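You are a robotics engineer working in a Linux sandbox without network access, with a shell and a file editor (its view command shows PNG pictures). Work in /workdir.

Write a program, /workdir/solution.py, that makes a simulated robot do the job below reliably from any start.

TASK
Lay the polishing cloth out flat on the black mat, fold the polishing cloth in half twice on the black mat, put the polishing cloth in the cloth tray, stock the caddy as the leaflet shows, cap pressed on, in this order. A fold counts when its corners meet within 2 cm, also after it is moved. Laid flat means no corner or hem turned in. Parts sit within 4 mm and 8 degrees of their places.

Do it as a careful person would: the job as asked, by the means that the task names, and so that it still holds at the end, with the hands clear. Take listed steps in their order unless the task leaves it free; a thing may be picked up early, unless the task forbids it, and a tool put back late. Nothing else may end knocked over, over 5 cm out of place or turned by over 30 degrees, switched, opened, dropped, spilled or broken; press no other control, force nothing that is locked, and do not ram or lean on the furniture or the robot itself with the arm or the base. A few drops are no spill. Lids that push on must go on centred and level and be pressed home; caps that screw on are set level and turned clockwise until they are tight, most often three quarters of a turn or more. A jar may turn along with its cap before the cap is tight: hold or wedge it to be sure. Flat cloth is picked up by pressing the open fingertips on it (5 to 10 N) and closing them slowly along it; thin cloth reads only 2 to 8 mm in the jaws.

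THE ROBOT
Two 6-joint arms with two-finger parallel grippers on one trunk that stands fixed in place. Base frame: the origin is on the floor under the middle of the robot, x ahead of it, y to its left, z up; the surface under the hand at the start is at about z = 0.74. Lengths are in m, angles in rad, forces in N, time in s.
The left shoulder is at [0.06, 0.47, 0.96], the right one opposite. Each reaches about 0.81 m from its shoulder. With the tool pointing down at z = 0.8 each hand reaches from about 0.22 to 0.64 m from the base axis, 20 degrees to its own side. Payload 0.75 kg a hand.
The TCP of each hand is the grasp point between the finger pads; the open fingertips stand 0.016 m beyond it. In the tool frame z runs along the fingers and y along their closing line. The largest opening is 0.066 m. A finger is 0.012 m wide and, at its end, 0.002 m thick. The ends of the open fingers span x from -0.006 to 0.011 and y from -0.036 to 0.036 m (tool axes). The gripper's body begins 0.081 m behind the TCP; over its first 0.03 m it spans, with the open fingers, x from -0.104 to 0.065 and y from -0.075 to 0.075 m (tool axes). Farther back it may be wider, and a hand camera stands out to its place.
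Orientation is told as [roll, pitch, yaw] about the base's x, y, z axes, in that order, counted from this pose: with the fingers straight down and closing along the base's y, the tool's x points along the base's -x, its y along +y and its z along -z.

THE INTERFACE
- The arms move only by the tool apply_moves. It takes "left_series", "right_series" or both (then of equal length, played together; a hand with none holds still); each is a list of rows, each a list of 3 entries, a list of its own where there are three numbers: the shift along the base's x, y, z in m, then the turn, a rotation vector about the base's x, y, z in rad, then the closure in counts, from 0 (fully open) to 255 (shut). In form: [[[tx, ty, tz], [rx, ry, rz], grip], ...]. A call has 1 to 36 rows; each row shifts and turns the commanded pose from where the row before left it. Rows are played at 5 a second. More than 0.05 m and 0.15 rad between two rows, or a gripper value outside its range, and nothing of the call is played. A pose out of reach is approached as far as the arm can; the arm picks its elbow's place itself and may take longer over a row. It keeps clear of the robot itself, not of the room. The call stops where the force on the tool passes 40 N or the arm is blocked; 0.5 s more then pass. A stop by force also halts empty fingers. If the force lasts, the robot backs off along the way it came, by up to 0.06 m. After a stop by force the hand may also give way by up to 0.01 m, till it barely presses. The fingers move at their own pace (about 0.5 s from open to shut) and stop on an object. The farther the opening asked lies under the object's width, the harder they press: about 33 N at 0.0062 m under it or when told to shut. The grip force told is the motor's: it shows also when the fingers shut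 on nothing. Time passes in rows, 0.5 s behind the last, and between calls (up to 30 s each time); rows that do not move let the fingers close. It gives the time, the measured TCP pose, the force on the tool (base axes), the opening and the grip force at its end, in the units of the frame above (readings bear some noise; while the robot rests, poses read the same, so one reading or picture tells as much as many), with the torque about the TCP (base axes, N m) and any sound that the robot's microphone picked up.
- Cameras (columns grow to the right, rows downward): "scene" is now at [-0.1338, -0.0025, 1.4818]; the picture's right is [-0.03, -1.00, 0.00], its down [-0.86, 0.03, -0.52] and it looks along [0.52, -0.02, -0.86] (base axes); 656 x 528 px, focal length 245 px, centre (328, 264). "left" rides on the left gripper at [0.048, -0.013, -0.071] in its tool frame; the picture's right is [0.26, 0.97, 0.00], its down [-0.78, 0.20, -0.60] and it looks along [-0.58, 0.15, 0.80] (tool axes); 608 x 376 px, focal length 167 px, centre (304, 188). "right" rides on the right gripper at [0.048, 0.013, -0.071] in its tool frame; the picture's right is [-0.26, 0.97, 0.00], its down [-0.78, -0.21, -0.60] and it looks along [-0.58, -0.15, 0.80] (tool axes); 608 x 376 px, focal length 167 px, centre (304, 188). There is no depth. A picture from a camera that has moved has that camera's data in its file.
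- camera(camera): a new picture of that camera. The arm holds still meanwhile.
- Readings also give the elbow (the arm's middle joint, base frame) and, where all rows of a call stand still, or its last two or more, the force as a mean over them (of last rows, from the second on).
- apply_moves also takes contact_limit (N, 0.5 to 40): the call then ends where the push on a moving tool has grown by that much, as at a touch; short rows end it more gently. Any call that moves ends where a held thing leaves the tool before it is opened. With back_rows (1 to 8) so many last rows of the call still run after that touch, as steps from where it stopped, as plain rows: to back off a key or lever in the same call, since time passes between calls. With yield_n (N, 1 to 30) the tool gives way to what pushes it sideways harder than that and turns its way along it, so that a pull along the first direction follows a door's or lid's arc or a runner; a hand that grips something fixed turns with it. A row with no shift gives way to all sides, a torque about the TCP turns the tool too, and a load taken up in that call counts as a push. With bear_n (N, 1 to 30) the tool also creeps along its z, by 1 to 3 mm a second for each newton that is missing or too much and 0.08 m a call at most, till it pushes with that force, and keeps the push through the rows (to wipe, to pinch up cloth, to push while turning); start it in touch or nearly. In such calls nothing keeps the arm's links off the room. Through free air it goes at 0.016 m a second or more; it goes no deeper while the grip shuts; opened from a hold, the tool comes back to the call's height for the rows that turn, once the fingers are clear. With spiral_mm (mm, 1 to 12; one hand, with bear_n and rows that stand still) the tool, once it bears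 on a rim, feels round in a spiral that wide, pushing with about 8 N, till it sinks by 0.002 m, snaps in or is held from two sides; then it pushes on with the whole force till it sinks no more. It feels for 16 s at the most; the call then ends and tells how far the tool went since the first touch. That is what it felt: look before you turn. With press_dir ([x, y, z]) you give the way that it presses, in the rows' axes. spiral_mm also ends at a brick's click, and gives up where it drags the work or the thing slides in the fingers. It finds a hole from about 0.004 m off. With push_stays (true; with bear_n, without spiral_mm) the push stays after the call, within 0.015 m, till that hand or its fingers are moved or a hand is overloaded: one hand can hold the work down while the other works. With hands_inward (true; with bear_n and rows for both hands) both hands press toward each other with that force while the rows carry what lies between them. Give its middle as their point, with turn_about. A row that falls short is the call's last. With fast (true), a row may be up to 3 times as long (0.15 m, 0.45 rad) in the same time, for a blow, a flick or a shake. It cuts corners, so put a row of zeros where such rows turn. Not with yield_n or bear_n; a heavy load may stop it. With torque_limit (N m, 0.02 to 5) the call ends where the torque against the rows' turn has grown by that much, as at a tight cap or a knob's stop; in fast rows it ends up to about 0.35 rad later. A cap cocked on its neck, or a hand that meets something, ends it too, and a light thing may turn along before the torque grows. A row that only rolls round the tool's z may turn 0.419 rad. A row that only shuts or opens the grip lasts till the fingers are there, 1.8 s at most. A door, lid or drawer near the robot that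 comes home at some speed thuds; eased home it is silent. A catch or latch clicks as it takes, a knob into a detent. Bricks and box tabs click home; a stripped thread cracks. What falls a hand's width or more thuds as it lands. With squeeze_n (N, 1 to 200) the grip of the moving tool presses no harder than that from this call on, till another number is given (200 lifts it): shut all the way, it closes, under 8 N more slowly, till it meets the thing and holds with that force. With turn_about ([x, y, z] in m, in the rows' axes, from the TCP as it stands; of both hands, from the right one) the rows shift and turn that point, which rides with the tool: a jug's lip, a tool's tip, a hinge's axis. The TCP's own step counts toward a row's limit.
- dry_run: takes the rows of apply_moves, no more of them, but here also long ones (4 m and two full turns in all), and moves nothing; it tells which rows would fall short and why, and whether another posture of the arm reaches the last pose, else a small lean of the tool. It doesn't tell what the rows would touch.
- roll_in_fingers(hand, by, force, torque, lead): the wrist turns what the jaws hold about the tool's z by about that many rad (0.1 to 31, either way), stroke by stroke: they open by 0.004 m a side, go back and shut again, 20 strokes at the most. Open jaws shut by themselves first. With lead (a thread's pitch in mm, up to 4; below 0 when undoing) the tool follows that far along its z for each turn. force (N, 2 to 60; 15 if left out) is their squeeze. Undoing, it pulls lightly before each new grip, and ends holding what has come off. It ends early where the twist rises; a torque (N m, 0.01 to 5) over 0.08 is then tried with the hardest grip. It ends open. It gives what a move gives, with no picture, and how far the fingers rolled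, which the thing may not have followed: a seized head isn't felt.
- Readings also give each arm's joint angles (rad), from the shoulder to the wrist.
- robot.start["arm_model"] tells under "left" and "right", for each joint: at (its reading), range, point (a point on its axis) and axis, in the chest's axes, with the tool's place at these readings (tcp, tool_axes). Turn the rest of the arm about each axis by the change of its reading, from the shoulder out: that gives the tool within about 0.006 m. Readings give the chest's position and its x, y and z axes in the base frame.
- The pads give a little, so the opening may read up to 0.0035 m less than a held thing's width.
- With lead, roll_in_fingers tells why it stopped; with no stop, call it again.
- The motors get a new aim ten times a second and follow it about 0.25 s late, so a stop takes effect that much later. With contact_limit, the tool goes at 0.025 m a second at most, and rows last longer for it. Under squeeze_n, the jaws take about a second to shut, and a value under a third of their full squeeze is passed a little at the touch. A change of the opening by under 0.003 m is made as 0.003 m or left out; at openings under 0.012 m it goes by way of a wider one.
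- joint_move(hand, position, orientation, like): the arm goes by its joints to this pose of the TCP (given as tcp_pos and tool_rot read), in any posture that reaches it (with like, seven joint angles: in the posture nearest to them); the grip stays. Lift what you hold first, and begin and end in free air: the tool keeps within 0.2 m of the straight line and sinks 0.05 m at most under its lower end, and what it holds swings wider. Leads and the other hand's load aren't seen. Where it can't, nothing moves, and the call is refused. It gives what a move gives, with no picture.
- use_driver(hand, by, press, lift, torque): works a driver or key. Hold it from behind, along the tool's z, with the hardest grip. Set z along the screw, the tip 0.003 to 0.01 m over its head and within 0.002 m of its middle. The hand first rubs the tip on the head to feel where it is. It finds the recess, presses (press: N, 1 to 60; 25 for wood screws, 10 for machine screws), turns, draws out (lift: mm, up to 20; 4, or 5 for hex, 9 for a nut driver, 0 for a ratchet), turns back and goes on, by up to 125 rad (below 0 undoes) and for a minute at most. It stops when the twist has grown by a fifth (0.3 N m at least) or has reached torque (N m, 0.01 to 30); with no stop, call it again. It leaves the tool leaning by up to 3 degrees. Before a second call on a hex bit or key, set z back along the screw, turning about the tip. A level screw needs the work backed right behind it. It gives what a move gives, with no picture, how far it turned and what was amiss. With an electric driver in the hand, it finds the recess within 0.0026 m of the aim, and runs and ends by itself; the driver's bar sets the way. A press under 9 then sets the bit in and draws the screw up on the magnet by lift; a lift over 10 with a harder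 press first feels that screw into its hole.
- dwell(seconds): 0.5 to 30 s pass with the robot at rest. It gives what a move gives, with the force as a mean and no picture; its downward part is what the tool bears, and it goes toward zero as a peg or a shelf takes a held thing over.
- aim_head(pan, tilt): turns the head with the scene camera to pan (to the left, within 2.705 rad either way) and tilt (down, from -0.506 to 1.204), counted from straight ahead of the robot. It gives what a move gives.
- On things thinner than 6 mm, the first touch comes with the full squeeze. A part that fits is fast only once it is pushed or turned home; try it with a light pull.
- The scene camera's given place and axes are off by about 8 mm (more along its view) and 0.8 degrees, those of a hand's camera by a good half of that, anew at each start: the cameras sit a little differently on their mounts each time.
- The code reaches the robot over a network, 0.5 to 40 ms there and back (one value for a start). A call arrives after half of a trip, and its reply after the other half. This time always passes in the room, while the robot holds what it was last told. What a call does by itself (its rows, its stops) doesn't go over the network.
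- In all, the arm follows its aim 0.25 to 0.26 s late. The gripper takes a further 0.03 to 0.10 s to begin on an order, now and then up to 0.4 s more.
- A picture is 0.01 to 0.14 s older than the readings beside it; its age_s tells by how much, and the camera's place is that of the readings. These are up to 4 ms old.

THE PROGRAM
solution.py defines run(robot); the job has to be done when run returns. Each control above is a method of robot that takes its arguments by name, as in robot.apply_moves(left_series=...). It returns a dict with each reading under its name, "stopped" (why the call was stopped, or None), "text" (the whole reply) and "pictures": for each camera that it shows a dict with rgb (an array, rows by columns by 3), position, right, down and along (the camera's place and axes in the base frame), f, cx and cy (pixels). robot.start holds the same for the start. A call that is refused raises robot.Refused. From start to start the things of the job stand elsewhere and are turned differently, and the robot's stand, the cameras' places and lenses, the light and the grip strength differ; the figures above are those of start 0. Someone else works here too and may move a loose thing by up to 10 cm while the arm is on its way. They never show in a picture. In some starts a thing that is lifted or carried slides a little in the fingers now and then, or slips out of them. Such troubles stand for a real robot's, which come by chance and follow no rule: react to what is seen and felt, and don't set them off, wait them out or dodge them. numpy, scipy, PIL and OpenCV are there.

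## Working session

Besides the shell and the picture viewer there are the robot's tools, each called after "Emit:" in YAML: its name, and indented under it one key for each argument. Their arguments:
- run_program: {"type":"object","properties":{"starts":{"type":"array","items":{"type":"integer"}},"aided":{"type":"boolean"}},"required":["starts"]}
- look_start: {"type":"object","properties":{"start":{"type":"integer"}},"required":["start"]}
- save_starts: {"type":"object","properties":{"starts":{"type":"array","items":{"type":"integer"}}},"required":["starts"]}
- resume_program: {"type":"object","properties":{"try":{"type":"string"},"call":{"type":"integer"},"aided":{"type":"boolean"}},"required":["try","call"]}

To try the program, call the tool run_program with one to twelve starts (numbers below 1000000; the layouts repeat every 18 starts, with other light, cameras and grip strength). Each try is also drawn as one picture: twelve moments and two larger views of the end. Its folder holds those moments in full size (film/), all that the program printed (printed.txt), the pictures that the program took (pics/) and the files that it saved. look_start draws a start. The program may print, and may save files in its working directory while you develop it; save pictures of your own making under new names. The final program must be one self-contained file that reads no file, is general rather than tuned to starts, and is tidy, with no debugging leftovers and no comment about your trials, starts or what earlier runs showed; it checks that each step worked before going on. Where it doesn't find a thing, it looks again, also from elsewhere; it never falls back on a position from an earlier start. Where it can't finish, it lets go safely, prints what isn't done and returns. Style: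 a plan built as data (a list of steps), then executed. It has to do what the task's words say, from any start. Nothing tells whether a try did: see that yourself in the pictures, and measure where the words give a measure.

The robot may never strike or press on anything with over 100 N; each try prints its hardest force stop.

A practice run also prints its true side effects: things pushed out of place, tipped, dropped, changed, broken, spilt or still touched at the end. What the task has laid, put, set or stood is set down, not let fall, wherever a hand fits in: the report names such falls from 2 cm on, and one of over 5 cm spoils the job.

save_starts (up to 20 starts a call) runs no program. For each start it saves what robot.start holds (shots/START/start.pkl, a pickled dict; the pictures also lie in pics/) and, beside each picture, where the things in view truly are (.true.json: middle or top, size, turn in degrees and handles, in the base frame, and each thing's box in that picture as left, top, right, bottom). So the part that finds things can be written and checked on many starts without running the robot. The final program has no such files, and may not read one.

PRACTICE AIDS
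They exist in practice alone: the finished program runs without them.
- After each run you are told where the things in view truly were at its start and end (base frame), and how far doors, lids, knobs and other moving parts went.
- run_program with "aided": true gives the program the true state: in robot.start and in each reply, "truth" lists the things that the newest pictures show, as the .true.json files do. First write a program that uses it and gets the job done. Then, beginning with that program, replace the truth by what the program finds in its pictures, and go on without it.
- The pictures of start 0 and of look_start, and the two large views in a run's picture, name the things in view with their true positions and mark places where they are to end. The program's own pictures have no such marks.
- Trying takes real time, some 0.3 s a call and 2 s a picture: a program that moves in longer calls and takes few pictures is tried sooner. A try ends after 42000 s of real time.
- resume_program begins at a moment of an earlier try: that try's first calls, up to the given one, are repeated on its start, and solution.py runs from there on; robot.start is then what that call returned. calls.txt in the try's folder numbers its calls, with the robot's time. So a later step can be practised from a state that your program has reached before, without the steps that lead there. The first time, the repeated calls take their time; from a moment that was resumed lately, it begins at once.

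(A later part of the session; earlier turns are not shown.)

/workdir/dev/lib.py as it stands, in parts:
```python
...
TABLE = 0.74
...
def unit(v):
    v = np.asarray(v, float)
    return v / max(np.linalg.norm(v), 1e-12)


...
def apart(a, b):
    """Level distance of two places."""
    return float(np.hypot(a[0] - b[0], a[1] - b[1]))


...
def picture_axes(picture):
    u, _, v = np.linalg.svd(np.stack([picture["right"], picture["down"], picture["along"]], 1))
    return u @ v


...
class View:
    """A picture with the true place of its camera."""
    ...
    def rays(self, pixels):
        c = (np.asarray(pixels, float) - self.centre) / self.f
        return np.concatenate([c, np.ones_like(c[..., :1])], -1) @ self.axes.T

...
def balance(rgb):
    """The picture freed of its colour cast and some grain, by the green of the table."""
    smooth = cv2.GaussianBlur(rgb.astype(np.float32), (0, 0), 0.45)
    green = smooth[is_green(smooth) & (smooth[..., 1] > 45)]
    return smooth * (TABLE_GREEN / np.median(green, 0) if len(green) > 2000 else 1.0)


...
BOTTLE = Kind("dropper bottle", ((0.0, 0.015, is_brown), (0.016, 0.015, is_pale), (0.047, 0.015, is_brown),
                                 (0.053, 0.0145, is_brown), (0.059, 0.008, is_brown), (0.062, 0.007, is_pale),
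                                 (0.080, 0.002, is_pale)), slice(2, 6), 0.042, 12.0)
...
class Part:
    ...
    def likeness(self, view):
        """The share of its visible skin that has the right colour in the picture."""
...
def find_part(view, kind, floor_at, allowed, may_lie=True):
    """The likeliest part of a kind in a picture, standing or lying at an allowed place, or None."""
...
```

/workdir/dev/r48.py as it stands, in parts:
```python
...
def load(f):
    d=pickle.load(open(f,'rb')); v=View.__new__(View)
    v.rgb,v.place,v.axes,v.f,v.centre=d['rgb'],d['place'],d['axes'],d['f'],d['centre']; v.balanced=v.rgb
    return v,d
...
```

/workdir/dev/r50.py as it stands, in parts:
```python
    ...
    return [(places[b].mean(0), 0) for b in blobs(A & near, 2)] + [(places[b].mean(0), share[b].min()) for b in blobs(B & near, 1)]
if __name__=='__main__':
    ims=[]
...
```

```bash
cd /workdir && cat dev/src/50_things.py
```

```text
# ---------------------------------------------------------------- the caddy and its parts

def is_blue(c):
    return (c[..., 2] > 1.22 * c[..., 1]) & (c[..., 2] > 1.8 * c[..., 0]) & (c[..., 2] > 28)


def is_red(c):
    return (c[..., 1] < 0.42 * c[..., 0]) & (c[..., 0] > 24)


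def is_amber(c):
    return (c[..., 1] > 0.34 * c[..., 0]) & (c[..., 1] < 0.72 * c[..., 0]) & (c[..., 2] < 0.62 * c[..., 1])


def is_brown(c):
    return is_amber(c) & (c[..., 0] > 24) & (c[..., 0] < 128)


def is_orange(c):
    return is_amber(c) & (c[..., 0] > 80)


def is_dark(c):
    return c.max(-1) < 70


@dataclass(frozen=True)
class Kind:
    """A round thing: rows of height, radius and the colour up to the next row; the rows of
    the mark that it is found by; and where and how hard it is gripped."""
    name: str
    profile: tuple
    mark: slice = None
    grip_height: float = 0.0
    squeeze: float = 0.0

    @property
    def height(self):
        return self.profile[-1][0]

    @property
    def radius(self):
        return max(row[1] for row in self.profile)

    def slices(self, step):
        """Heights and radii at even steps."""
        heights = np.linspace(0.0, self.height, int(self.height / step) + 2)
        return heights, np.interp(heights, *list(zip(*self.profile))[:2])


BOTTLE = Kind("dropper bottle", ((0.0, 0.015, is_brown), (0.016, 0.015, is_pale), (0.047, 0.015, is_brown),
                                 (0.053, 0.0145, is_brown), (0.059, 0.008, is_brown), (0.062, 0.007, is_pale),
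                                 (0.080, 0.002, is_pale)), slice(2, 6), 0.042, 12.0)
BLOWER = Kind("dust blower", ((0.0, 0.012, is_blue), (0.008, 0.0195, is_blue), (0.020, 0.0225, is_blue),
                              (0.034, 0.023, is_blue), (0.053, 0.0205, is_blue), (0.065, 0.0135, is_blue),
                              (0.070, 0.007, is_blue), (0.071, 0.0045, is_dark), (0.115, 0.002, is_dark)),
              slice(0, 7), 0.033, 12.0)
TUBE = Kind("swab tube", ((0.0, 0.0105, is_pale), (0.069, 0.0105, is_pale), (0.070, 0.0115, is_orange),
                          (0.081, 0.0115, is_orange)), slice(2, 4), 0.066, 12.0)
CAP = Kind("dropper cap", ((0.0, 0.01, is_red), (0.024, 0.0095, is_red)), slice(0, 2), 0.012, FULL_SQUEEZE)
KINDS = BOTTLE, CAP, BLOWER, TUBE
CAP_SEAT = 0.062
# Each part is at its widest at this share of its height.
RIDGE = 0.35
CADDY_SIDES = np.array([0.161, 0.071])
CADDY_PLATE = 0.010
WELL_FLOOR = 0.012
WELL_RIM = 0.032
WELL_WALL = 0.0035
# Place along the caddy and inner radius.
WELLS = {BOTTLE: (-0.0528, 0.0165), BLOWER: (0.0045, 0.0247), TUBE: (0.0587, 0.0117)}
ROUND = np.array([heading(a) for a in np.linspace(0, 2 * np.pi, 24, endpoint=False)])


@dataclass
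class Part:
    """A round thing's place: the middle of its foot, and the way to its top."""
    kind: Kind
    foot: np.ndarray
    axis: np.ndarray

    @classmethod
    def resting(cls, kind, middle, floor, yaw=None):
        """Standing, or lying toward `yaw`, with its mark's middle above `middle`."""
        if yaw is None:
            return cls(kind, at_height(middle, floor), UP)
        height = np.mean([row[0] for row in kind.profile[kind.mark]])
        return cls(kind, at_height(middle, floor + kind.radius) - height * heading(yaw), heading(yaw))

    @property
    def upright(self):
        return self.axis[2] > 0.9

    @property
    def ridge(self):
        """The highest point of a lying part's body."""
        return self.at(RIDGE * self.kind.height) + self.kind.radius * UP

    def at(self, height):
        return self.foot + np.multiply.outer(height, self.axis)

    def spokes(self):
        first = unit(np.cross(self.axis, [1.0, 0.0, 0.0] if self.upright else UP))
        return ROUND @ np.array([first, np.cross(self.axis, first), self.axis])

    def mark_points(self):
        return np.concatenate([self.at(h) + r * self.spokes() for h, r, _ in self.kind.profile[self.kind.mark]])

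    def balls(self):
        heights, radii = self.kind.slices(0.01)
        return self.at(np.clip(heights, radii / 2, self.kind.height - radii / 2)), radii

    def gaps(self, points):
        """How far the points lie from the part."""
        heights, radii = self.kind.slices(0.004)
        along = (points - self.foot) @ self.axis
        out = np.linalg.norm(points - self.at(along), axis=1)
        return np.hypot(along[:, None] - heights, np.maximum(out[:, None] - radii, 0.0)).min(1)

    def likeness(self, view):
        """The share of its visible skin that has the right colour in the picture."""
        rows = self.kind.profile + ((self.kind.height, 0.0, None),)
        spokes, hits, weights = self.spokes(), [], []
        for (h0, r0, colour), (h1, r1, _) in zip(rows, rows[1:]):
            normals = (h1 - h0) * spokes + (r0 - r1) * self.axis
            for share in (0.2, 0.5, 0.8):
                h, r = h0 + share * (h1 - h0), r0 + share * (r1 - r0)
                points = self.at(h) + r * spokes
                facing = normals @ unit(view.place - self.at(h))
                shown = facing > 0.3 * np.linalg.norm(normals[0])
                hits.append(colour(view.colours(points[shown])))
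                weights.append(r * facing[shown])
        return float(np.concatenate(hits) @ np.concatenate(weights) / max(np.concatenate(weights).sum(), 1e-12))


def hollowness(view, cap):
    """Above zero where the cap's foot shows a dark hole, below zero where its top does."""
    way = np.sign(cap.axis @ (view.place - cap.at(CAP.height / 2)))
    end = cap.at(CAP.height * (way > 0))
    middle, ring = (np.median(view.colours(end + radius * cap.spokes())[:, 0]) for radius in (0.002, 0.008))
    return -way * np.log((ring + 3) / (middle + 3))


def nozzle_offset(view, blower):
    """How far the dark root of the blower's nozzle lies from its place on the blue bulb."""
    shifts = np.array([(x, y, 0.0) for x, y in itertools.product(np.arange(-0.014, 0.0145, 0.001), repeat=2)])
    rings = blower.at(0.071) + shifts[:, None, None] + np.multiply.outer([0.002, 0.0035, 0.006, 0.007], ROUND)
    return np.linalg.norm(shifts[np.argmax(is_blue(view.colours(rings)).mean(2) @ [-1, -1, 1, 1])])


def nozzle_share(view, blower):
    """The share of the blower's nozzle that shows as a dark line; the bulb alone looks much alike from all sides."""
    spine = blower.at(np.linspace(0.075, 0.1, 6))
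    across = unit(np.cross(blower.axis, view.place - spine[0]))
    light = view.colours(spine[:, None] + np.outer([-0.012, 0.012, -0.003, 0.0, 0.003], across)).max(-1)
    return float(np.mean(light[:, 2:].min(1) < 0.84 * light[:, :2].min(1)))


def mark_reach(view, blob, colour):
    """How far a coloured blob reaches in the picture toward all sides, finer than a pixel."""
    tint = view.balanced @ ([0.0, -1.1, 1.0] if colour is is_blue else [1.0, -1.25, 0.0])
    near = cv2.dilate(blob.astype(np.uint8), np.ones((5, 5))) > 0
    pixels = (np.argwhere(near)[:, None, ::-1] + np.mgrid[-1:2, -1:2].reshape(2, -1).T / 3).reshape(-1, 2)
    core = np.argwhere(ndimage.binary_erosion(blob))[:, ::-1]
    return (np.r_[pixels[sample(tint, pixels) > 0.3 * np.median(tint[blob])], core] @ ROUND[:, :2].T).max(0)


def fit_mark(view, reach, placed, guess):
    """Varies the numbers that `placed` turns into a part till its mark covers the blob."""
    def miss(numbers):
        model = (view.pixels(placed(numbers[1:]).mark_points()) @ ROUND[:, :2].T).max(0)
        return np.r_[model + numbers[0] - reach, numbers[0] + 0.5]
    fit = least_squares(miss, np.r_[0.0, guess], loss="cauchy", f_scale=0.7, x_scale="jac", max_nfev=30)
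    return placed(fit.x[1:]), float(np.median(np.abs(fit.fun)))


def fits_to(view, reach, kind, floor, middle, yaw):
    """Parts whose mark covers a blob. A lying body may hide half of its mark, and then tells its way better."""
    yield fit_mark(view, reach, lambda n: Part.resting(kind, n, floor, *n[2:]),
                   middle[:2] if yaw is None else np.r_[middle[:2], yaw])
    if yaw is not None and kind is not CAP:
        yaws = yaw + np.linspace(-0.35, 0.35, 15)
        likeness = np.array([Part.resting(kind, middle, floor, way).likeness(view) for way in yaws])
        yaw = yaws[likeness > likeness.max() - 0.05].mean()
        yield fit_mark(view, reach, lambda n: Part.resting(kind, n, floor, yaw), middle[:2])


def find_part(view, kind, floor_at, allowed, may_lie=True):
    """The likeliest part of a kind in a picture, standing or lying at an allowed place, or None."""
    mark = kind.profile[kind.mark]
    colour, height, best = mark[0][2], np.mean([row[0] for row in mark]), (0.55, None)
    for blob in blobs(colour(view.balanced), 5)[:25]:
        pixel, guesses = np.argwhere(blob).mean(0)[::-1], []
        for yaw in [None, *np.arange(0.0, 6.2 * may_lie, np.pi / 6)]:
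            floor = floor_at(view.on_level(pixel, TABLE + height))
            middle = view.on_level(pixel, floor + (height if yaw is None else kind.radius))
            if allowed(middle):
                part = Part.resting(kind, middle, floor, yaw)
                area = cv2.contourArea(cv2.convexHull(view.pixels(part.mark_points()).astype(np.float32)))
                if 0.2 < blob.sum() / area < 1.7:
                    guesses.append((part.likeness(view) + 0.1 * part.upright, floor, middle, yaw))
        for _, *guess in sorted(guesses, key=first_item, reverse=True)[:7 if kind in (CAP, BLOWER) else 2]:
            for part, miss in fits_to(view, mark_reach(view, blob, colour), kind, *guess):
                miss *= np.linalg.norm(part.foot - view.place) / view.f
                as_usual = part.upright != (kind is CAP and may_lie)
                nozzle = 0.35 * (nozzle_share(view, part) - 0.3) if kind is BLOWER else 0.0
                best = max(best, (part.likeness(view) + 0.15 * as_usual + nozzle - miss / 0.008, part), key=first_item)
    return best[1]


@dataclass
class Caddy:
    """The middle of the caddy's underside, and the way from the bottle's well to the tube's."""
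    middle: np.ndarray
    yaw: float

    def seat(self, kind):
        """A part in its place."""
        if kind is CAP:
            return Part(CAP, self.seat(BOTTLE).at(CAP_SEAT), UP)
        return Part(kind, self.middle + WELLS[kind][0] * heading(self.yaw) + WELL_FLOOR * UP, UP)

    def wells(self):
        return [Part(Kind("well", ((0.0, inner + WELL_WALL), (WELL_RIM, inner + WELL_WALL))),
                     self.middle + along * heading(self.yaw), UP) for along, inner in WELLS.values()]


def caddy_edges():
    """The plate's outline and the wells' inner rims: points, ways to the bright side, and whose they are."""
    edges = [(np.r_[(way / 2 + s * np.cross(UP, way))[:2] * CADDY_SIDES, CADDY_PLATE], -way, "plate")
             for way in quarters(0.0) for s in np.linspace(-0.45, 0.45, 12)]
    edges += [([along, 0.0, WELL_RIM] + inner * way, way, kind.name)
              for kind, (along, inner) in WELLS.items() for way in ROUND]
    return [np.array(column) for column in zip(*edges)]


def fit_caddy(view, rough, stocked, wanted):
    """The caddy near a rough place, and how well its edges show. The rim of the wanted part's well counts most."""
    light = np.log(view.balanced[..., 0] + 8.0)
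    points, ways, owners = caddy_edges()

    def in_sight(pose):
        caddy = Caddy(at_height(pose, rough.middle[2]), pose[2])
        ends = caddy.middle + points @ rot_z(caddy.yaw).T
        rays = np.linspace(ends, (ends + view.place) / 2, 16).reshape(-1, 3)
        gaps = np.min([caddy.seat(kind).gaps(rays) for kind in stocked] + [np.ones(len(rays))], 0)
        return (gaps.reshape(16, -1).min(0) > 0.002) & view.shows(view.pixels(ends))

    def best_near(pose, steps, counts, reach, weights):
        offsets = [step * np.arange(-n, n + 1) for step, n in zip(steps, counts)]
        poses = pose + np.array(list(itertools.product(*offsets)))
        turns = np.array([rot_z(yaw).T for yaw in poses[:, 2]])
        origins = np.c_[poses[:, :2], np.full(len(poses), rough.middle[2])][:, None]
        bright, dim = (sample(light, view.pixels(origins + (points + side * reach * ways) @ turns)) for side in (1, -1))
        scores = np.tanh((bright - dim) / 0.4) @ weights / max(weights.sum(), 1)
        return scores.max(), poses[scores.argmax()]

    fits = []
    for yaw in (rough.yaw, rough.yaw + np.pi):
        pose = np.r_[rough.middle[:2], yaw]
        for step, count, reach in ((0.004, 6, 0.004), (0.0015, 3, 0.002), (0.0005, 3, 0.0015)):
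            score, pose = best_near(pose, (step, step, 15 * step), (count,) * 3, reach, in_sight(pose))
        caddy = Caddy(at_height(pose, rough.middle[2]), pose[2])
        fits.append((score + 0.5 * (BOTTLE in stocked) * caddy.seat(BOTTLE).likeness(view), score, pose))
    _, score, pose = max(fits, key=first_item)
    _, pose = best_near(pose, (0.00025, 0.00025, 0.0), (6, 6, 0), 0.0012,
                        in_sight(pose) * np.where(owners == wanted.name, 1.0, 0.2))
    return Caddy(at_height(pose, rough.middle[2]), pose[2]), float(score)


def rough_caddy(view, room):
    """The caddy in the head's picture, whichever way round."""
    plan = table_plan(view, room, TABLE + 0.014, 0.002)
    white = is_pale(plan.balanced) | is_blue(plan.balanced)
    white = ndimage.binary_fill_holes(ndimage.binary_closing(white, iterations=3))
    best = (1.0, None)
    for part in blobs(ndimage.binary_opening(white & (plan.places[..., 1] < room.left), iterations=5), 1500):
        middle, yaw, sides = box_around(plan.outline(part))
        miss = np.abs(np.sort(sides)[::-1] - CADDY_SIDES - 0.008).max() / 0.045
        yaw += np.pi / 2 * (sides[1] > sides[0])
        on_mat = room.mat_margin(middle + np.outer([-0.07, 0.07], heading(yaw))).max() > 0
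        best = min(best, (miss, Caddy(at_height(middle, TABLE + 0.001 * on_mat), yaw)), key=first_item)
    return best[1]


def find_leaflet(view, room):
    """The nearest corner and the far left corner of the room that the leaflet takes up."""
    plan = Plan(view, TABLE, (room.mat[0] + 0.15, room.right + 0.02), (room.far - 0.03, room.left), 0.003)
    for part in blobs(ndimage.binary_opening(is_pale(plan.balanced), iterations=3), 600):
        places = plan.places[part]
        if places[:, 0].max() > room.far - 0.07 and np.ptp(places[:, 1]) > 0.2:
            return places.min(0), np.array([room.far, places[:, 1].max(), TABLE + 0.28])
    return np.array([room.far, room.right, TABLE]), np.array([room.far, room.left, TABLE + 0.28])
```

```bash
cd /workdir && sed -n 278,326p runs/187_start793/calls.txt | awk '{printf "%s:%s:%s ", $1,$2,substr($4,1,3)}'; python3 dev/mont.py 3 187_start793:317,336,356,360,364,398,403,438,472 && cat dev/mont.py
```

```text
278:408.8:app 279:409.9:app 280:411.0:dwe 281:411.0:cam 282:413.1:app 283:413.8:app 284:414.6:app 285:415.3:app 286:418.9:app 287:420.0:app 288:425.0:app 289:425.9:app 290:427.3:app 291:428.6:app 292:429.6:app 293:431.1:app 294:435.1:app 295:439.7:app 296:440.8:app 297:441.9:dwe 298:441.9:cam 299:443.8:app 300:444.5:app 301:445.4:app 302:446.2:app 303:449.8:app 304:451.4:app 305:455.0:app 306:456.0:app 307:456.8:app 308:457.5:app 309:458.8:app 310:459.6:app 311:460.9:app 312:461.9:app 313:463.6:app 314:464.6:app 315:465.9:app 316:470.5:app 317:470.5:cam 318:474.1:app 319:475.0:app 320:476.1:dwe 321:476.1:cam 322:479.1:app 323:480.2:app 324:481.2:dwe 325:481.3:cam 326:482.6:app import sys,cv2,numpy as np,glob
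cols=int(sys.argv[1]); ims=[]
for a in sys.argv[2:]:
    r,ns=a.split(':')
    for n in ns.split(','):
        f=glob.glob(f'/workdir/runs/{r}/pics/{int(n):03d}_*.png')[0]; im=cv2.resize(cv2.imread(f),(608,376)); cv2.putText(im,r[-3:]+' '+n,(4,16),0,.55,(0,0,255),2); ims.append(im)
while len(ims)%cols: ims.append(ims[0]*0)
cv2.imwrite('/workdir/v/a.png',np.vstack([np.hstack(ims[i:i+cols]) for i in range(0,len(ims),cols)]))
```

View /workdir/v/a.png

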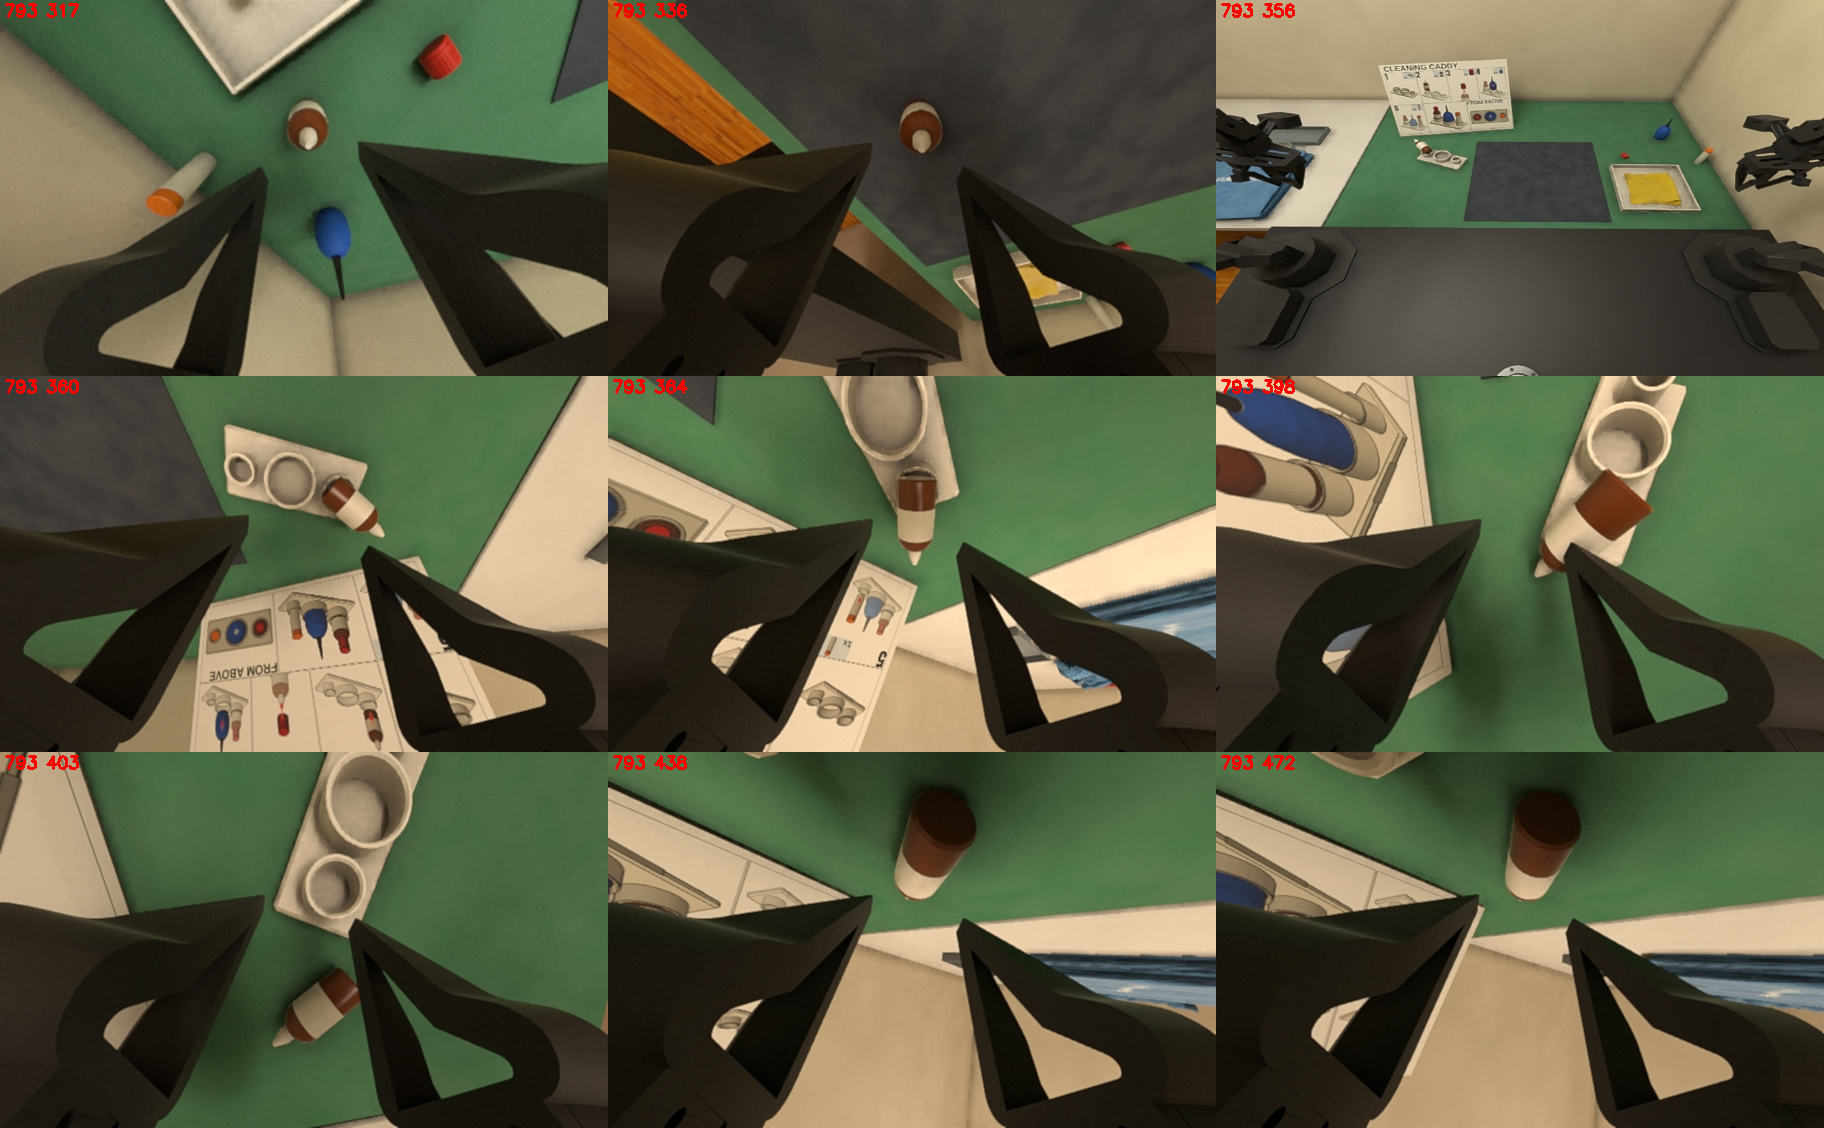

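```bash
cd /workdir && sed -n 1,75p dev/src/30_see.py; cat dev/src/55_plan.py; cat dev/x69.py; grep -n "class Job" -A62 dev/src/*.py | cut -d- -f3- | cut -c1-140
```

```text
# ---------------------------------------------------------------- seeing the things

TRAY_SIDE = 0.22
TRAY_FLOOR = TABLE + 0.004
TRAY_RIM = TABLE + 0.024


class Plan:
    """A picture redrawn as seen from above, on one level."""

    def __init__(self, view, z, low, high, step=0.001):
        self.low, self.step, self.z = np.asarray(low, float)[:2], step, z
        xs, ys = (np.arange(low[k], high[k], step) for k in (0, 1))
        self.places = np.dstack(np.meshgrid(xs, ys, [z], indexing="ij"))
        pixels = view.pixels(self.places).astype(np.float32)
        seen = view.shows(pixels) & ((self.places - view.place) @ view.axes[:, 2] > 0.01)
        self.rgb, self.balanced = (cv2.remap(image, pixels, None, cv2.INTER_CUBIC).astype(np.float32) * seen[..., None]
                                   for image in (view.rgb, view.balanced))

    def outline(self, mask):
        contours, _ = cv2.findContours(mask.astype(np.uint8), cv2.RETR_EXTERNAL, cv2.CHAIN_APPROX_NONE)
        contour = max(contours, key=cv2.contourArea)[:, 0, ::-1]
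        return np.c_[self.low + self.step * contour, np.full(len(contour), self.z)]

    def at(self, image, points):
        cells = (np.asarray(points)[..., :2] - self.low) / self.step
        return ndimage.map_coordinates(image.astype(np.float32), np.moveaxis(cells, -1, 0), order=1)


def table_plan(view, room, z, step=0.001):
    return Plan(view, z, (room.near - 0.01, room.right), (room.far - 0.12, room.left + 0.08), step)


def blobs(mask, least):
    """The mask's connected parts of at least `least` pixels, largest first."""
    count, labels, stats, _ = cv2.connectedComponentsWithStats(mask.astype(np.uint8))
    order = sorted(range(1, count), key=lambda k: -stats[k, 4])
    return [labels == k for k in order if stats[k, 4] >= least]


def is_yellow(c):
    r, g, b = c[..., 0], c[..., 1], c[..., 2]
    return (g > 0.64 * r) & (g < 1.08 * r) & (b < 0.47 * g) & (r > 40)


def is_yellowish(c):
    """Tells the cloth from the mat also in shadow, and where it shines at a low angle."""
    r, g, b = c[..., 0], c[..., 1], c[..., 2]
    return (b < 0.7 * g - 7) & (g < 1.08 * r)


def is_pale(c):
    r, g, b = c[..., 0], c[..., 1], c[..., 2]
    return (b > 0.52 * r) & (b < 0.97 * r) & (g > 0.76 * r) & (g < 1.16 * r) & (r > 85)


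def box_around(points):
    """The least rectangle round level points: middle, yaw of its first side, and sides."""
    (x, y), sides, angle = cv2.minAreaRect((points[:, :2] * 1000).astype(np.float32))
    return np.array([x / 1000, y / 1000, points[0, 2]]), np.radians(angle), np.array(sides) / 1000


@dataclass
class Tip:
    """A corner of the cloth's outline, the ways of its two edges, and how unlike a hem's corner it is."""
    place: np.ndarray
    ways: list
    doubt: float


class Cloth:
    """The cloth's outline from above. Its corners run near left, near right, far right, far left;
    each lags behind a corner of the box round the outline, and a hem runs from it to the next."""

    def __init__(self, view, room, z=MAT_TOP + 0.001):
# ---------------------------------------------------------------- planning a part's way

GRIP_POINT = np.array([0.003, 0.0, 0.009])
PLATFORM = np.array([-1.0, -1.0, 0.0]), np.array([0.19, 1.0, 0.86])
PALM = slice(2 * len(FINGER_BALLS), None)
LEAN_STEP = np.pi / 18
# Where the fingertips begin and end a stroke that rolls a part, in its radii from its ridge.
ROLL = -0.5, 1.5
RELAY_SPOTS = (0.40, 0.03), (0.37, 0.0), (0.38, -0.05), (0.32, 0.04)


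def box_gaps(points, low, high):
    return np.linalg.norm(np.maximum(np.maximum(low - points, points - high), 0.0), axis=1)


class Clutter:
    """What a hand and its load have to keep clear of."""

    def __init__(self, job, load):
        self.job = job
        self.parts = [part for kind, part in job.parts.items() if kind is not load]
        self.wells = job.caddy.wells()

    def gap(self, balls):
        job, (middles, radii) = self.job, balls
        tray, yaw = job.tray
        half = np.array([TRAY_SIDE / 2, TRAY_SIDE / 2, TRAY_RIM - TRAY_FLOOR])
        gaps = [middles[:, 2] - TABLE - 0.1 * radii, middles[:, 1] - job.room.right - 0.25 * radii,
                box_gaps((middles - tray) @ rot_z(yaw), -half, half) - 0.003,
                box_gaps(middles, *PLATFORM), box_gaps(middles, *job.leaflet) - 0.01]
        gaps += [part.gaps(middles) - 0.004 for part in self.parts] + [well.gaps(middles) for well in self.wells]
        return float((np.min(gaps, 0) - radii).min())


def opening_for(kind):
    return min(OPENING, 2 * kind.radius + 0.02)


def raised(pose, height):
    """The pose with the grip point at this height."""
    return pose[0] + (height - (pose[0] + pose[1] @ GRIP_POINT)[2]) * UP, pose[1]


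def grip_axes(part):
    """The tool's axes for gripping a part, each with a key that is alike where the part sits alike in the jaws,
    and with a cost where the jaws have to turn it, are rolled round it or hold it by its ends."""
    if part.upright:
        ways = [(yaw, 9, 0.0, 0.0) for yaw in np.linspace(0, 2 * np.pi, 24, endpoint=False)]
    else:
        most = (part.kind.radius - 0.008) / (opening_for(part.kind) / 2)
        ways = [(bearing(part.axis) + pitch * LEAN_STEP + skew, pitch, roll, 10 * abs(skew) + 6 * bool(roll))
                for pitch in (0, 18) for skew in (-0.5, -0.25, 0.0, 0.25, 0.5) for roll in (0.0, -most, most)]
        ways += [(bearing(part.axis) + side * np.pi / 2, None, 0.0, 1.0) for side in (-1, 1) if part.kind is CAP]
    for (yaw, pitch, roll, cost), lean in itertools.product(ways, range(-6, 7)):
        key = "ends" if pitch is None else (lean - pitch) % 36
        yield key, turn(roll * part.axis) @ tool_axes(yaw, lean * LEAN_STEP), cost


def grips_on(arm, part, clutter, opening):
    """The reachable, free poses on a part with their costs, best first, under the keys of `grip_axes`."""
    found = {}
    for key, axes, cost in grip_axes(part):
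        pose = part.at(part.kind.grip_height) - axes @ GRIP_POINT, axes
        cost += arm.strain(pose) + arm.strain(raised(pose, CLEAR_HEIGHT))
        if np.isfinite(cost):
            middles, radii = arm.balls(arm.inverse(*pose), opening)
            gap = clutter.gap((middles, radii))
            if gap > 0 and (part.gaps(middles[PALM]) > radii[PALM]).all():
                room = clutter.gap((middles[PALM], radii[PALM]))
                cost += 2 * (1 + axes[2, 2]) + max(0.0, 1 - room / 0.02) + max(0.0, 1 - gap / 0.008)
                found.setdefault(key, []).append((cost, pose))
    return {key: sorted(poses, key=first_item)[:8] for key, poses in found.items()}


@dataclass
class Move:
    """A part's way: where it is and goes, the tool's poses there, and its poses in between."""
    arm: Arm
    part: Part
    goal: Part
    pick: tuple
    place: tuple
    route: list

    def is_free(self, clutter):
        middles, radii = self.part.balls()
        load, poses = (middles - self.pick[0]) @ self.pick[1], []
        for a, b in zip(self.route, self.route[1:]):
            poses += [blend(a, b, share) for share in np.linspace(0, 1, int(steps_between(a, b, 0.015)) + 2)]
        if clutter.gap((np.concatenate([place + load @ axes.T for place, axes in poses]),
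                        np.tile(0.7 * radii + 0.005, len(poses)))) < 0.002:
            return False
        path = [self.arm.inverse(*pose) for pose in poses]
        if any(joints is None or joints[2] < 0.4 for joints in path) or np.abs(np.diff(path, axis=0)).max() > 0.25:
            return False
        return all(clutter.gap(self.arm.balls(joints, 2 * self.part.kind.radius)) > 0.002 for joints in path)


def routes_between(start, end):
    """The straight way from pose to pose, and ways that leave or arrive by a sidestep; each with its cost."""
    yield 0.0, [start, end]
    for (near, far), aside in itertools.product(((start, end), (end, start)), (0.0, 0.8, -0.8, 1.5, -1.5)):
        step = near[0] + 0.09 * heading(bearing(far[0] - near[0]) + aside), near[1]
        yield 0.1 + 0.2 * abs(aside), [start, step, end]


def plan_move(job, arm, part, goals, depth=0.0):
    """The easiest low way for an arm to bring a part to one of the goals, entering it by `depth`; or None."""
    kind, clutter = part.kind, Clutter(job, part.kind)
    picks, pairs, options = grips_on(arm, part, clutter, opening_for(kind)), [], []
    for goal in goals if picks else ():
        places = grips_on(arm, goal, clutter, 2 * kind.radius + 0.01)
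        for key in picks.keys() & places.keys():
            alike = [(first + second + 0.15 * np.linalg.norm(turn_vector(place[1] @ pick[1].T)), goal, pick, place)
                     for first, pick in picks[key] for second, place in places[key]]
            pairs += sorted(alike, key=first_item)[:6:2]
    pairs.sort(key=first_item)
    for (cost, goal, pick, place), rise in itertools.product(pairs[:15], (0.0, 0.025, 0.06, 0.095)):
        height = rise + max(part.at(kind.grip_height)[2] + 0.035, goal.at(kind.grip_height)[2] + depth + 0.014)
        options += [(cost + 15 * rise + detour, Move(arm, part, goal, pick, place, route))
                    for detour, route in routes_between(raised(pick, height), raised(place, height))]
    return next((move for _, move in sorted(options, key=first_item) if move.is_free(clutter)), None)


def plan_roll(job, part):
    """The arm, the tool's axes and the way for rolling a lying part toward more room."""
    clutter, across, options = Clutter(job, part.kind), np.cross(UP, part.axis), []
    away = max((across, -across), key=lambda way: sum(
        clutter.gap((np.array([part.ridge + far * way]), np.zeros(1))) for far in (0.03, 0.06, 0.09)))
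    skews = 0.0, -0.4, 0.4, np.pi
    for arm, skew, lean in itertools.product(job.rig.arms.values(), skews, np.arange(0.0, 1.1, 0.1)):
        pose = tip_pose(part.ridge, tool_axes(bearing(-away) + skew, lean * np.sign(np.cos(skew))))
        cost = arm.strain(pose) + arm.strain(raised(pose, CLEAR_HEIGHT)) + lean + abs(skew)
        if np.isfinite(cost):
            middles, radii = arm.balls(arm.inverse(*pose), 0.0)
            if all(clutter.gap((middles[PALM] + gone * part.kind.radius * away, radii[PALM])) > 0 for gone in ROLL):
                options.append((cost, arm, pose[1], away))
    if not options:
        raise Failed(f"no hand can reach the {part.kind.name} where it lies")
    return min(options, key=first_item)[1:]


def relay_goals(job, kind, lying):
    """Places on the mat, between the arms, where the left hand can take a part well."""
    things = Clutter(job, kind)
    spots = [spot for spot in (np.array([x, y, MAT_TOP]) for x, y in RELAY_SPOTS)
             if all(thing.gaps(spot[None])[0] > 0.06 for thing in things.parts + things.wells)]
    if lying:
        return [Part.resting(kind, spot, MAT_TOP, job.rig.left.outward(spot) + side * np.pi / 2)
                for spot in spots[:1] for side in (-1, 1)]
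    return [Part.resting(kind, spot, MAT_TOP) for spot in spots[:2]]


def entry_depth(kind):
    return BOTTLE.height - CAP_SEAT if kind is CAP else WELL_RIM - WELL_FLOOR


# stocking only; each tall part is tipped out of the jaws once
RNG = [None]; DROPS = {}
_bring = bring
def bring(job, move, finish):
    kind = move.part.kind
    DROPS[kind.name] = DROPS.get(kind.name, int(RNG[0].integers(1, 3))) - 1
    if DROPS[kind.name] or kind is CAP: return _bring(job, move, finish)
    rig, arm = job.rig, move.arm
    held = pick(job, move)
    if held is None: DROPS[kind.name] = 1; return False
    haul(rig, arm, [(arm.place + 0.02 * UP, arm.pose[1])], 0.015)
    for _ in range(10):
        try: rig.follow({arm: [(arm.place - 0.012 * UP, turn(0.6 * heading(RNG[0].uniform(0, 6.3))) @ arm.pose[1])]}); break
        except Failed: pass
    rig.open_to([arm], OPENING); let_go(rig, arm); rig.call('dwell', seconds=2.0); job.overview()
    t = TRUTH[kind.name]; say('DROP', kind.name[-4:], mm(t['centre'][:2]), t['tilt'], '@%d' % NCALL[0])
    raise Failed('x')
def main(robot):
    V = variant(); RNG[0] = np.random.default_rng(V + SEED); say('V%d' % V)
    try:
        job = JOB[0] = Job(Spy(robot)); undone = execute(job, PLAN[:1] + PLAN[9:]); clear_hands(job); seated(job); say(undone)
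    finally: print(' | '.join(l for l in LINE if not l.startswith(('BT', 'SPIRAL'))))
SEED = 0
dev/src/25_survey.py:17:class Job:
    """The rig and what is known of the room and the things."""

    def __init__(self, robot):
        self.rig = Rig(robot)
        self.room = self.tray = self.caddy = self.caddy_home = self.leaflet = None
        self.parts, self.stocked = {}, []
        self.cap_pressed = False
        self.fold_heading = 0.0

    def rest_pose(self, arm):
        return np.array([0.2, arm.side * 0.44, 1.03]), tool_axes(-arm.side * 0.2)

    def off_wall(self, pose):
        """The pose, moved so far from the side wall that the hand can turn."""
        return np.maximum(pose[0], [-np.inf, self.room.right + 0.17, -np.inf]) if self.room else pose[0], pose[1]

    def lift(self, *arms):
        """Takes the fingertips straight up, above all that stands on the table, and away from the wall."""
        low = [arm for arm in arms if arm.tip[2] < CLEAR_HEIGHT - 0.018]
        if not low:
            return
        try:
            high = {arm: arm.within_reach(at_height(arm.tip, CLEAR_HEIGHT), arm.pose[1]) for arm in low}
            self.rig.follow({arm: [pose, self.off_wall(pose)] for arm, pose in high.items()}, 0.035)
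        except Failed:
            self.rig.nudge({arm: (CLEAR_HEIGHT - arm.tip[2]) * UP for arm in low}, rows=6)

    def approach(self, arm, pose):
        """Brings an empty hand over the table, and straight down to a pose."""
        above = arm.within_reach(at_height(pose[0], max(pose[0][2], CLEAR_HEIGHT + 0.01)), pose[1], np.zeros(3))
        self.park(*(other for other in self.rig.arms.values() if other is not arm))
        self.lift(arm)
        self.rig.swing({arm: self.off_wall(above)})
        if self.rig.follow({arm: [above, pose]}):
            raise Failed("a hand struck something")

    def look_from(self, arm, pose):
        self.approach(arm, pose)
        self.rig.call("dwell", seconds=0.5)
        return self.rig.look(arm)

    def park(self, *arms):
        """Takes the hands out of the head's view of the table."""
        arms = arms or self.rig.arms.values()
        away = [arm for arm in arms if np.linalg.norm(arm.place - self.rest_pose(arm)[0]) > 0.04]
        if away:
            self.lift(*away)
            self.rig.swing({arm: self.rest_pose(arm) for arm in away})

    def overview(self):
        self.park()
        return self.rig.look()

    def seek(self, find):
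        """Looks for a thing with the head and, where the head does not see it, with the hands."""
        for view in itertools.chain([self.overview()], lookout_views(self)):
            with suppress(Failed):
                return find(view, self.room)
        return find(self.overview(), self.room)

    def find_tray(self, view):
        """Looks for the tray; where the cloth hides its outline, it is where it was last seen."""
```

```bash
cd /workdir && cat runs/187_start793/pics/360_left.json | tr -d ' \n' | cut -c1-600; echo; grep -n "class View" -A48 dev/src/*.py | cut -d- -f3- | cut -c1-130; cat dev/build.py
```

```text
{"position":[0.5061,0.2911,0.9776],"right":[0.164,0.9853,-0.0481],"down":[0.7898,-0.1018,0.6049],"along":[0.591,-0.1372,-0.7949],"f":166.8,"cx":304.0,"cy":188.0,"age_s":0.019}

dev/src/20_calib.py:6:class View:
    """A picture with the true place of its camera."""

    def __init__(self, rig, arm, picture):
        self.rig, self.arm = rig, arm
        self.rgb = np.asarray(picture["rgb"])
        self.balanced = balance(self.rgb)
        self.f, self.centre = picture["f"], np.array([picture["cx"], picture["cy"]]) - 0.5
        self.given = np.asarray(picture["position"], float), picture_axes(picture)
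        if arm:
            axes = self.given[1] @ arm.mount[1].T
            self.joints = arm.refine(arm.joints, self.given[0] - axes @ arm.mount[0], axes)
            self.width = arm.width
        self.place, self.axes = self.pose()

    def pose(self, error=None):
        if self.arm:
            return self.arm.camera_pose(self.joints, error)
        e = self.rig.scene_error if error is None else error
        return self.given[0] + e[:3], turn(e[3:]) @ self.given[1]

    def pixels(self, points):
        c = (np.asarray(points) - self.place) @ self.axes
        return self.centre + self.f * c[..., :2] / np.maximum(c[..., 2:], 1e-3)

    def rays(self, pixels):
        c = (np.asarray(pixels, float) - self.centre) / self.f
        return np.concatenate([c, np.ones_like(c[..., :1])], -1) @ self.axes.T

    def on_level(self, pixels, z):
        d = self.rays(pixels)
        return self.place + d * (z - self.place[2]) / np.minimum(d[..., 2:], -1e-3)

    def colours(self, points):
        pixels = self.pixels(points)
        return np.stack([sample(self.balanced[..., k], pixels) for k in range(3)], -1)

    def shows(self, pixels, margin=2):
        size = np.array(self.rgb.shape[1::-1])
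        return ((pixels >= margin) & (pixels < size - 1 - margin)).all(-1)


def sample(image, pixels):
    return ndimage.map_coordinates(image, [pixels[..., 1], pixels[..., 0]], order=1, mode="nearest")


def edge_points(channel, strength, blur=1.0):
    """Places of steepest rise, finer than a pixel, with the way of the rise."""
    smooth = cv2.GaussianBlur(channel.astype(np.float32), (0, 0), blur)
import sys,glob,re
parts=[open(f).read().strip('\n') for f in sorted(glob.glob('/workdir/dev/src/*.py'))]
src='\n\n\n'.join(parts)+'\n'
open('/workdir/dev/lib.py','w').write(src)
if sys.argv[1:]==['final']:
    open('/workdir/solution.py','w').write(''.join(l for l in src.splitlines(True) if not l.rstrip().endswith('# DBG')))
elif len(sys.argv)>1:
    open('/workdir/solution.py','w').write(src+''.join('\n\n'+open('/workdir/dev/'+a).read() for a in sys.argv[1:]))
```

```bash
cd /workdir/dev && cat > r60.py <<'E'
import json,glob,dataclasses
from lib import *
def V(run,n):
    f=glob.glob(f'/workdir/runs/{run}/pics/{n:03d}_*.png')[0]; p=json.load(open(f[:-3]+'json'))
    v=View.__new__(View); v.rgb=cv2.imread(f)[...,::-1].copy(); v.balanced=balance(v.rgb); v.f=p['f']; v.centre=np.array([p['cx'],p['cy']])-.5
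    v.place=np.array(p['position']); v.axes=picture_axes(p); return v
def show(p,v): return None if p is None else (np.round(p.foot,3).tolist(),np.round(p.axis,2).tolist(),round(p.likeness(v),2))
if __name__=='__main__':
    R='187_start793'
    FOOT=dataclasses.replace(BOTTLE,mark=slice(0,2))
    for n in (403,438,472,506,540,574,608,641,675):
        v=V(R,n); print(n,[show(find_part(v,k,lambda p:TABLE,lambda p:apart(p,np.array([.582,.41,0]))<.06),v) for k in (BOTTLE,FOOT)])
    a,b=V(R,360),V(R,364)
    def tri(pa,pb):
        d=[unit(a.rays(pa)),unit(b.rays(pb))]; A=sum(np.eye(3)-np.outer(x,x) for x in d); B=sum((np.eye(3)-np.outer(x,x))@o for x,o in zip(d,(a.place,b.place))); return np.linalg.solve(A,B)
    tip,foot=tri((383,159),(306,187)),tri((336,114),(309,106)); print(tip,foot,np.degrees(np.arccos(unit(tip-foot)[2])))
    for n in (356,360,364,371):
        v=V(R,n)
        for z in (.012,.027): print(n,z,[show(find_part(v,k,lambda p:TABLE+z,lambda p:apart(p,np.array([.57,.316,0]))<.05,False),v) for k in (BOTTLE,FOOT)])
E
PYTHONPATH=. python3 r60.py
```

```text
Traceback (most recent call last):
  File "/workdir/dev/r60.py", line 2, in <module>
    from lib import *
  File "/workdir/dev/lib.py", line 9, in <module>
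    import cv2
ModuleNotFoundError: No module named 'cv2'
```

```bash
cd /workdir/dev && echo $PYTHONPATH; python3 r60.py
```

```text
403 [([0.551, 0.396, 0.755], [0.81, 0.58, 0.0], 0.92), ([0.554, 0.39, 0.755], [0.7, 0.72, 0.0], 0.85)]
438 [None, ([0.543, 0.391, 0.755], [0.73, 0.68, 0.0], 0.85)]
472 [None, ([0.545, 0.394, 0.755], [0.8, 0.6, 0.0], 0.89)]
506 [None, ([0.543, 0.392, 0.755], [0.77, 0.64, 0.0], 0.87)]
540 [None, ([0.544, 0.392, 0.755], [0.8, 0.6, 0.0], 0.82)]
574 [None, ([0.544, 0.392, 0.755], [0.8, 0.6, 0.0], 0.86)]
608 [None, ([0.543, 0.392, 0.755], [0.83, 0.56, 0.0], 0.85)]
641 [None, ([0.543, 0.392, 0.755], [0.8, 0.6, 0.0], 0.86)]
675 [None, ([0.543, 0.392, 0.755], [0.8, 0.6, 0.0], 0.86)]
[0.61053285 0.36013838 0.79642232] [0.56609513 0.31330727 0.74044853] 49.07413345067258
356 0.012 [([0.561, 0.307, 0.752], [0.0, 0.0, 1.0], 0.59), None]
356 0.027 [([0.546, 0.301, 0.767], [0.0, 0.0, 1.0], 0.59), None]
360 0.012 [None, None]
360 0.027 [None, None]
364 0.012 [([0.555, 0.306, 0.752], [0.0, 0.0, 1.0], 0.54), None]
364 0.027 [None, None]
371 0.012 [None, None]
371 0.027 [None, None]
```

```bash
cd /workdir/dev && cat > r61.py <<'E'
from r60 import *
R='187_start793'; ims=[]
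for n,(x,y,r) in ((356,(232,215,35)),(360,(345,125,60)),(364,(308,135,65)),(371,(345,125,60)),(390,(304,188,188)),(394,(304,150,110))):
    v=V(R,n); ims.append(cv2.resize(v.rgb[y-r:y+r,x-r:x+r,::-1],(420,420),interpolation=cv2.INTER_CUBIC))
cv2.imwrite('/workdir/v/a.png',np.vstack([np.hstack(ims[:3]),np.hstack(ims[3:])]))
E
python3 r61.py; sed -n 1,140p src/10_arm.py | grep -n "def \|class " | head -30; grep -n "def follow" -A42 src/10_arm.py
```

```text
26:def read_axes(angles):
30:def picture_axes(picture):
35:class Arm:
39:    def __init__(self, name, start):
52:    def read(self, reply):
60:    def refine(self, joints, place, axes):
62:        def miss(q):
69:    def chain(self, joints, error=None):
79:    def forward(self, joints, error=None):
83:    def camera_pose(self, joints, error=None):
88:    def inverse(self, place, axes, near=None):
111:    def pose(self):
115:    def place(self):
119:    def tip(self):
123:    def give(self, force, offset):
129:    def balls(self, joints, width):
137:    def outward(self, place):
140:    def strain(self, pose):
229:    def follow(self, routes, pace=0.025, **options):
230-        """Straight lines through each arm's poses, the arms keeping in step."""
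231-        poses = {arm: [arm.pose] + list(route) for arm, route in routes.items()}
232-        paths = {arm: [arm.joints] for arm in routes}
233-        for leg in range(len(next(iter(routes.values())))):
234-            count = max(steps_between(p[leg], p[leg + 1], pace) for p in poses.values())
235-            count = max(1, int(np.ceil(count - 0.05)))
236-            for (arm, p), k in itertools.product(poses.items(), range(1, count + 1)):
237-                joints = arm.inverse(*blend(p[leg], p[leg + 1], k / count), near=paths[arm][-1])
238-                if joints is None and k == count:
239-                    raise Failed(f"a place is out of the {arm.name} arm's reach")
240-                paths[arm].append(paths[arm][-1] if joints is None else joints)
241-        return self.play({arm: path[1:] for arm, path in paths.items()}, **options)
242-
243-    def settle(self, goals, within=0.001, tries=4):
244-        """Corrects what the soft joints have left undone."""
245-        for _ in range(tries):
246-            off = {arm: [goal] for arm, goal in goals.items()
247-                   if steps_between(arm.pose, goal, within) > 1}
248-            if not off or self.follow(off):
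249-                break
250-
251-    def swing(self, goals, pace=0.04):
252-        """Goes by the joints, through free air."""
253-        ends = {arm: arm.inverse(*goal) for arm, goal in goals.items()}
254-        if any(end is None for end in ends.values()):
255-            raise Failed("a place is out of reach")
256-        plain = {arm: end for arm, end in ends.items() if min(arm.joints[4], end[4]) > 0.12}
257-        count = 1
258-        for arm, end in plain.items():
259-            poses = [arm.forward(q) for q in np.linspace(arm.joints, end, 9)]
260-            longest = max(steps_between(a, b, pace) for a, b in zip(poses, poses[1:]))
261-            count = max(count, int(np.ceil(8 * longest)))
262-        if plain and self.play({arm: np.linspace(arm.joints, end, count + 1)[1:] for arm, end in plain.items()}):
263-            raise Failed("a hand was stopped on its way")
264-        for arm, end in ends.items():
265-            if arm not in plain or np.abs(arm.joints - end).max() > 0.3:
266-                self.take_posture(arm, end)
267-
268-    def take_posture(self, arm, joints):
269-        """Lets the robot find its own way to a posture; where it finds none, again from a little higher."""
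270-        if joints is None:
271-            raise Failed(f"a place is out of the {arm.name} arm's reach")
```

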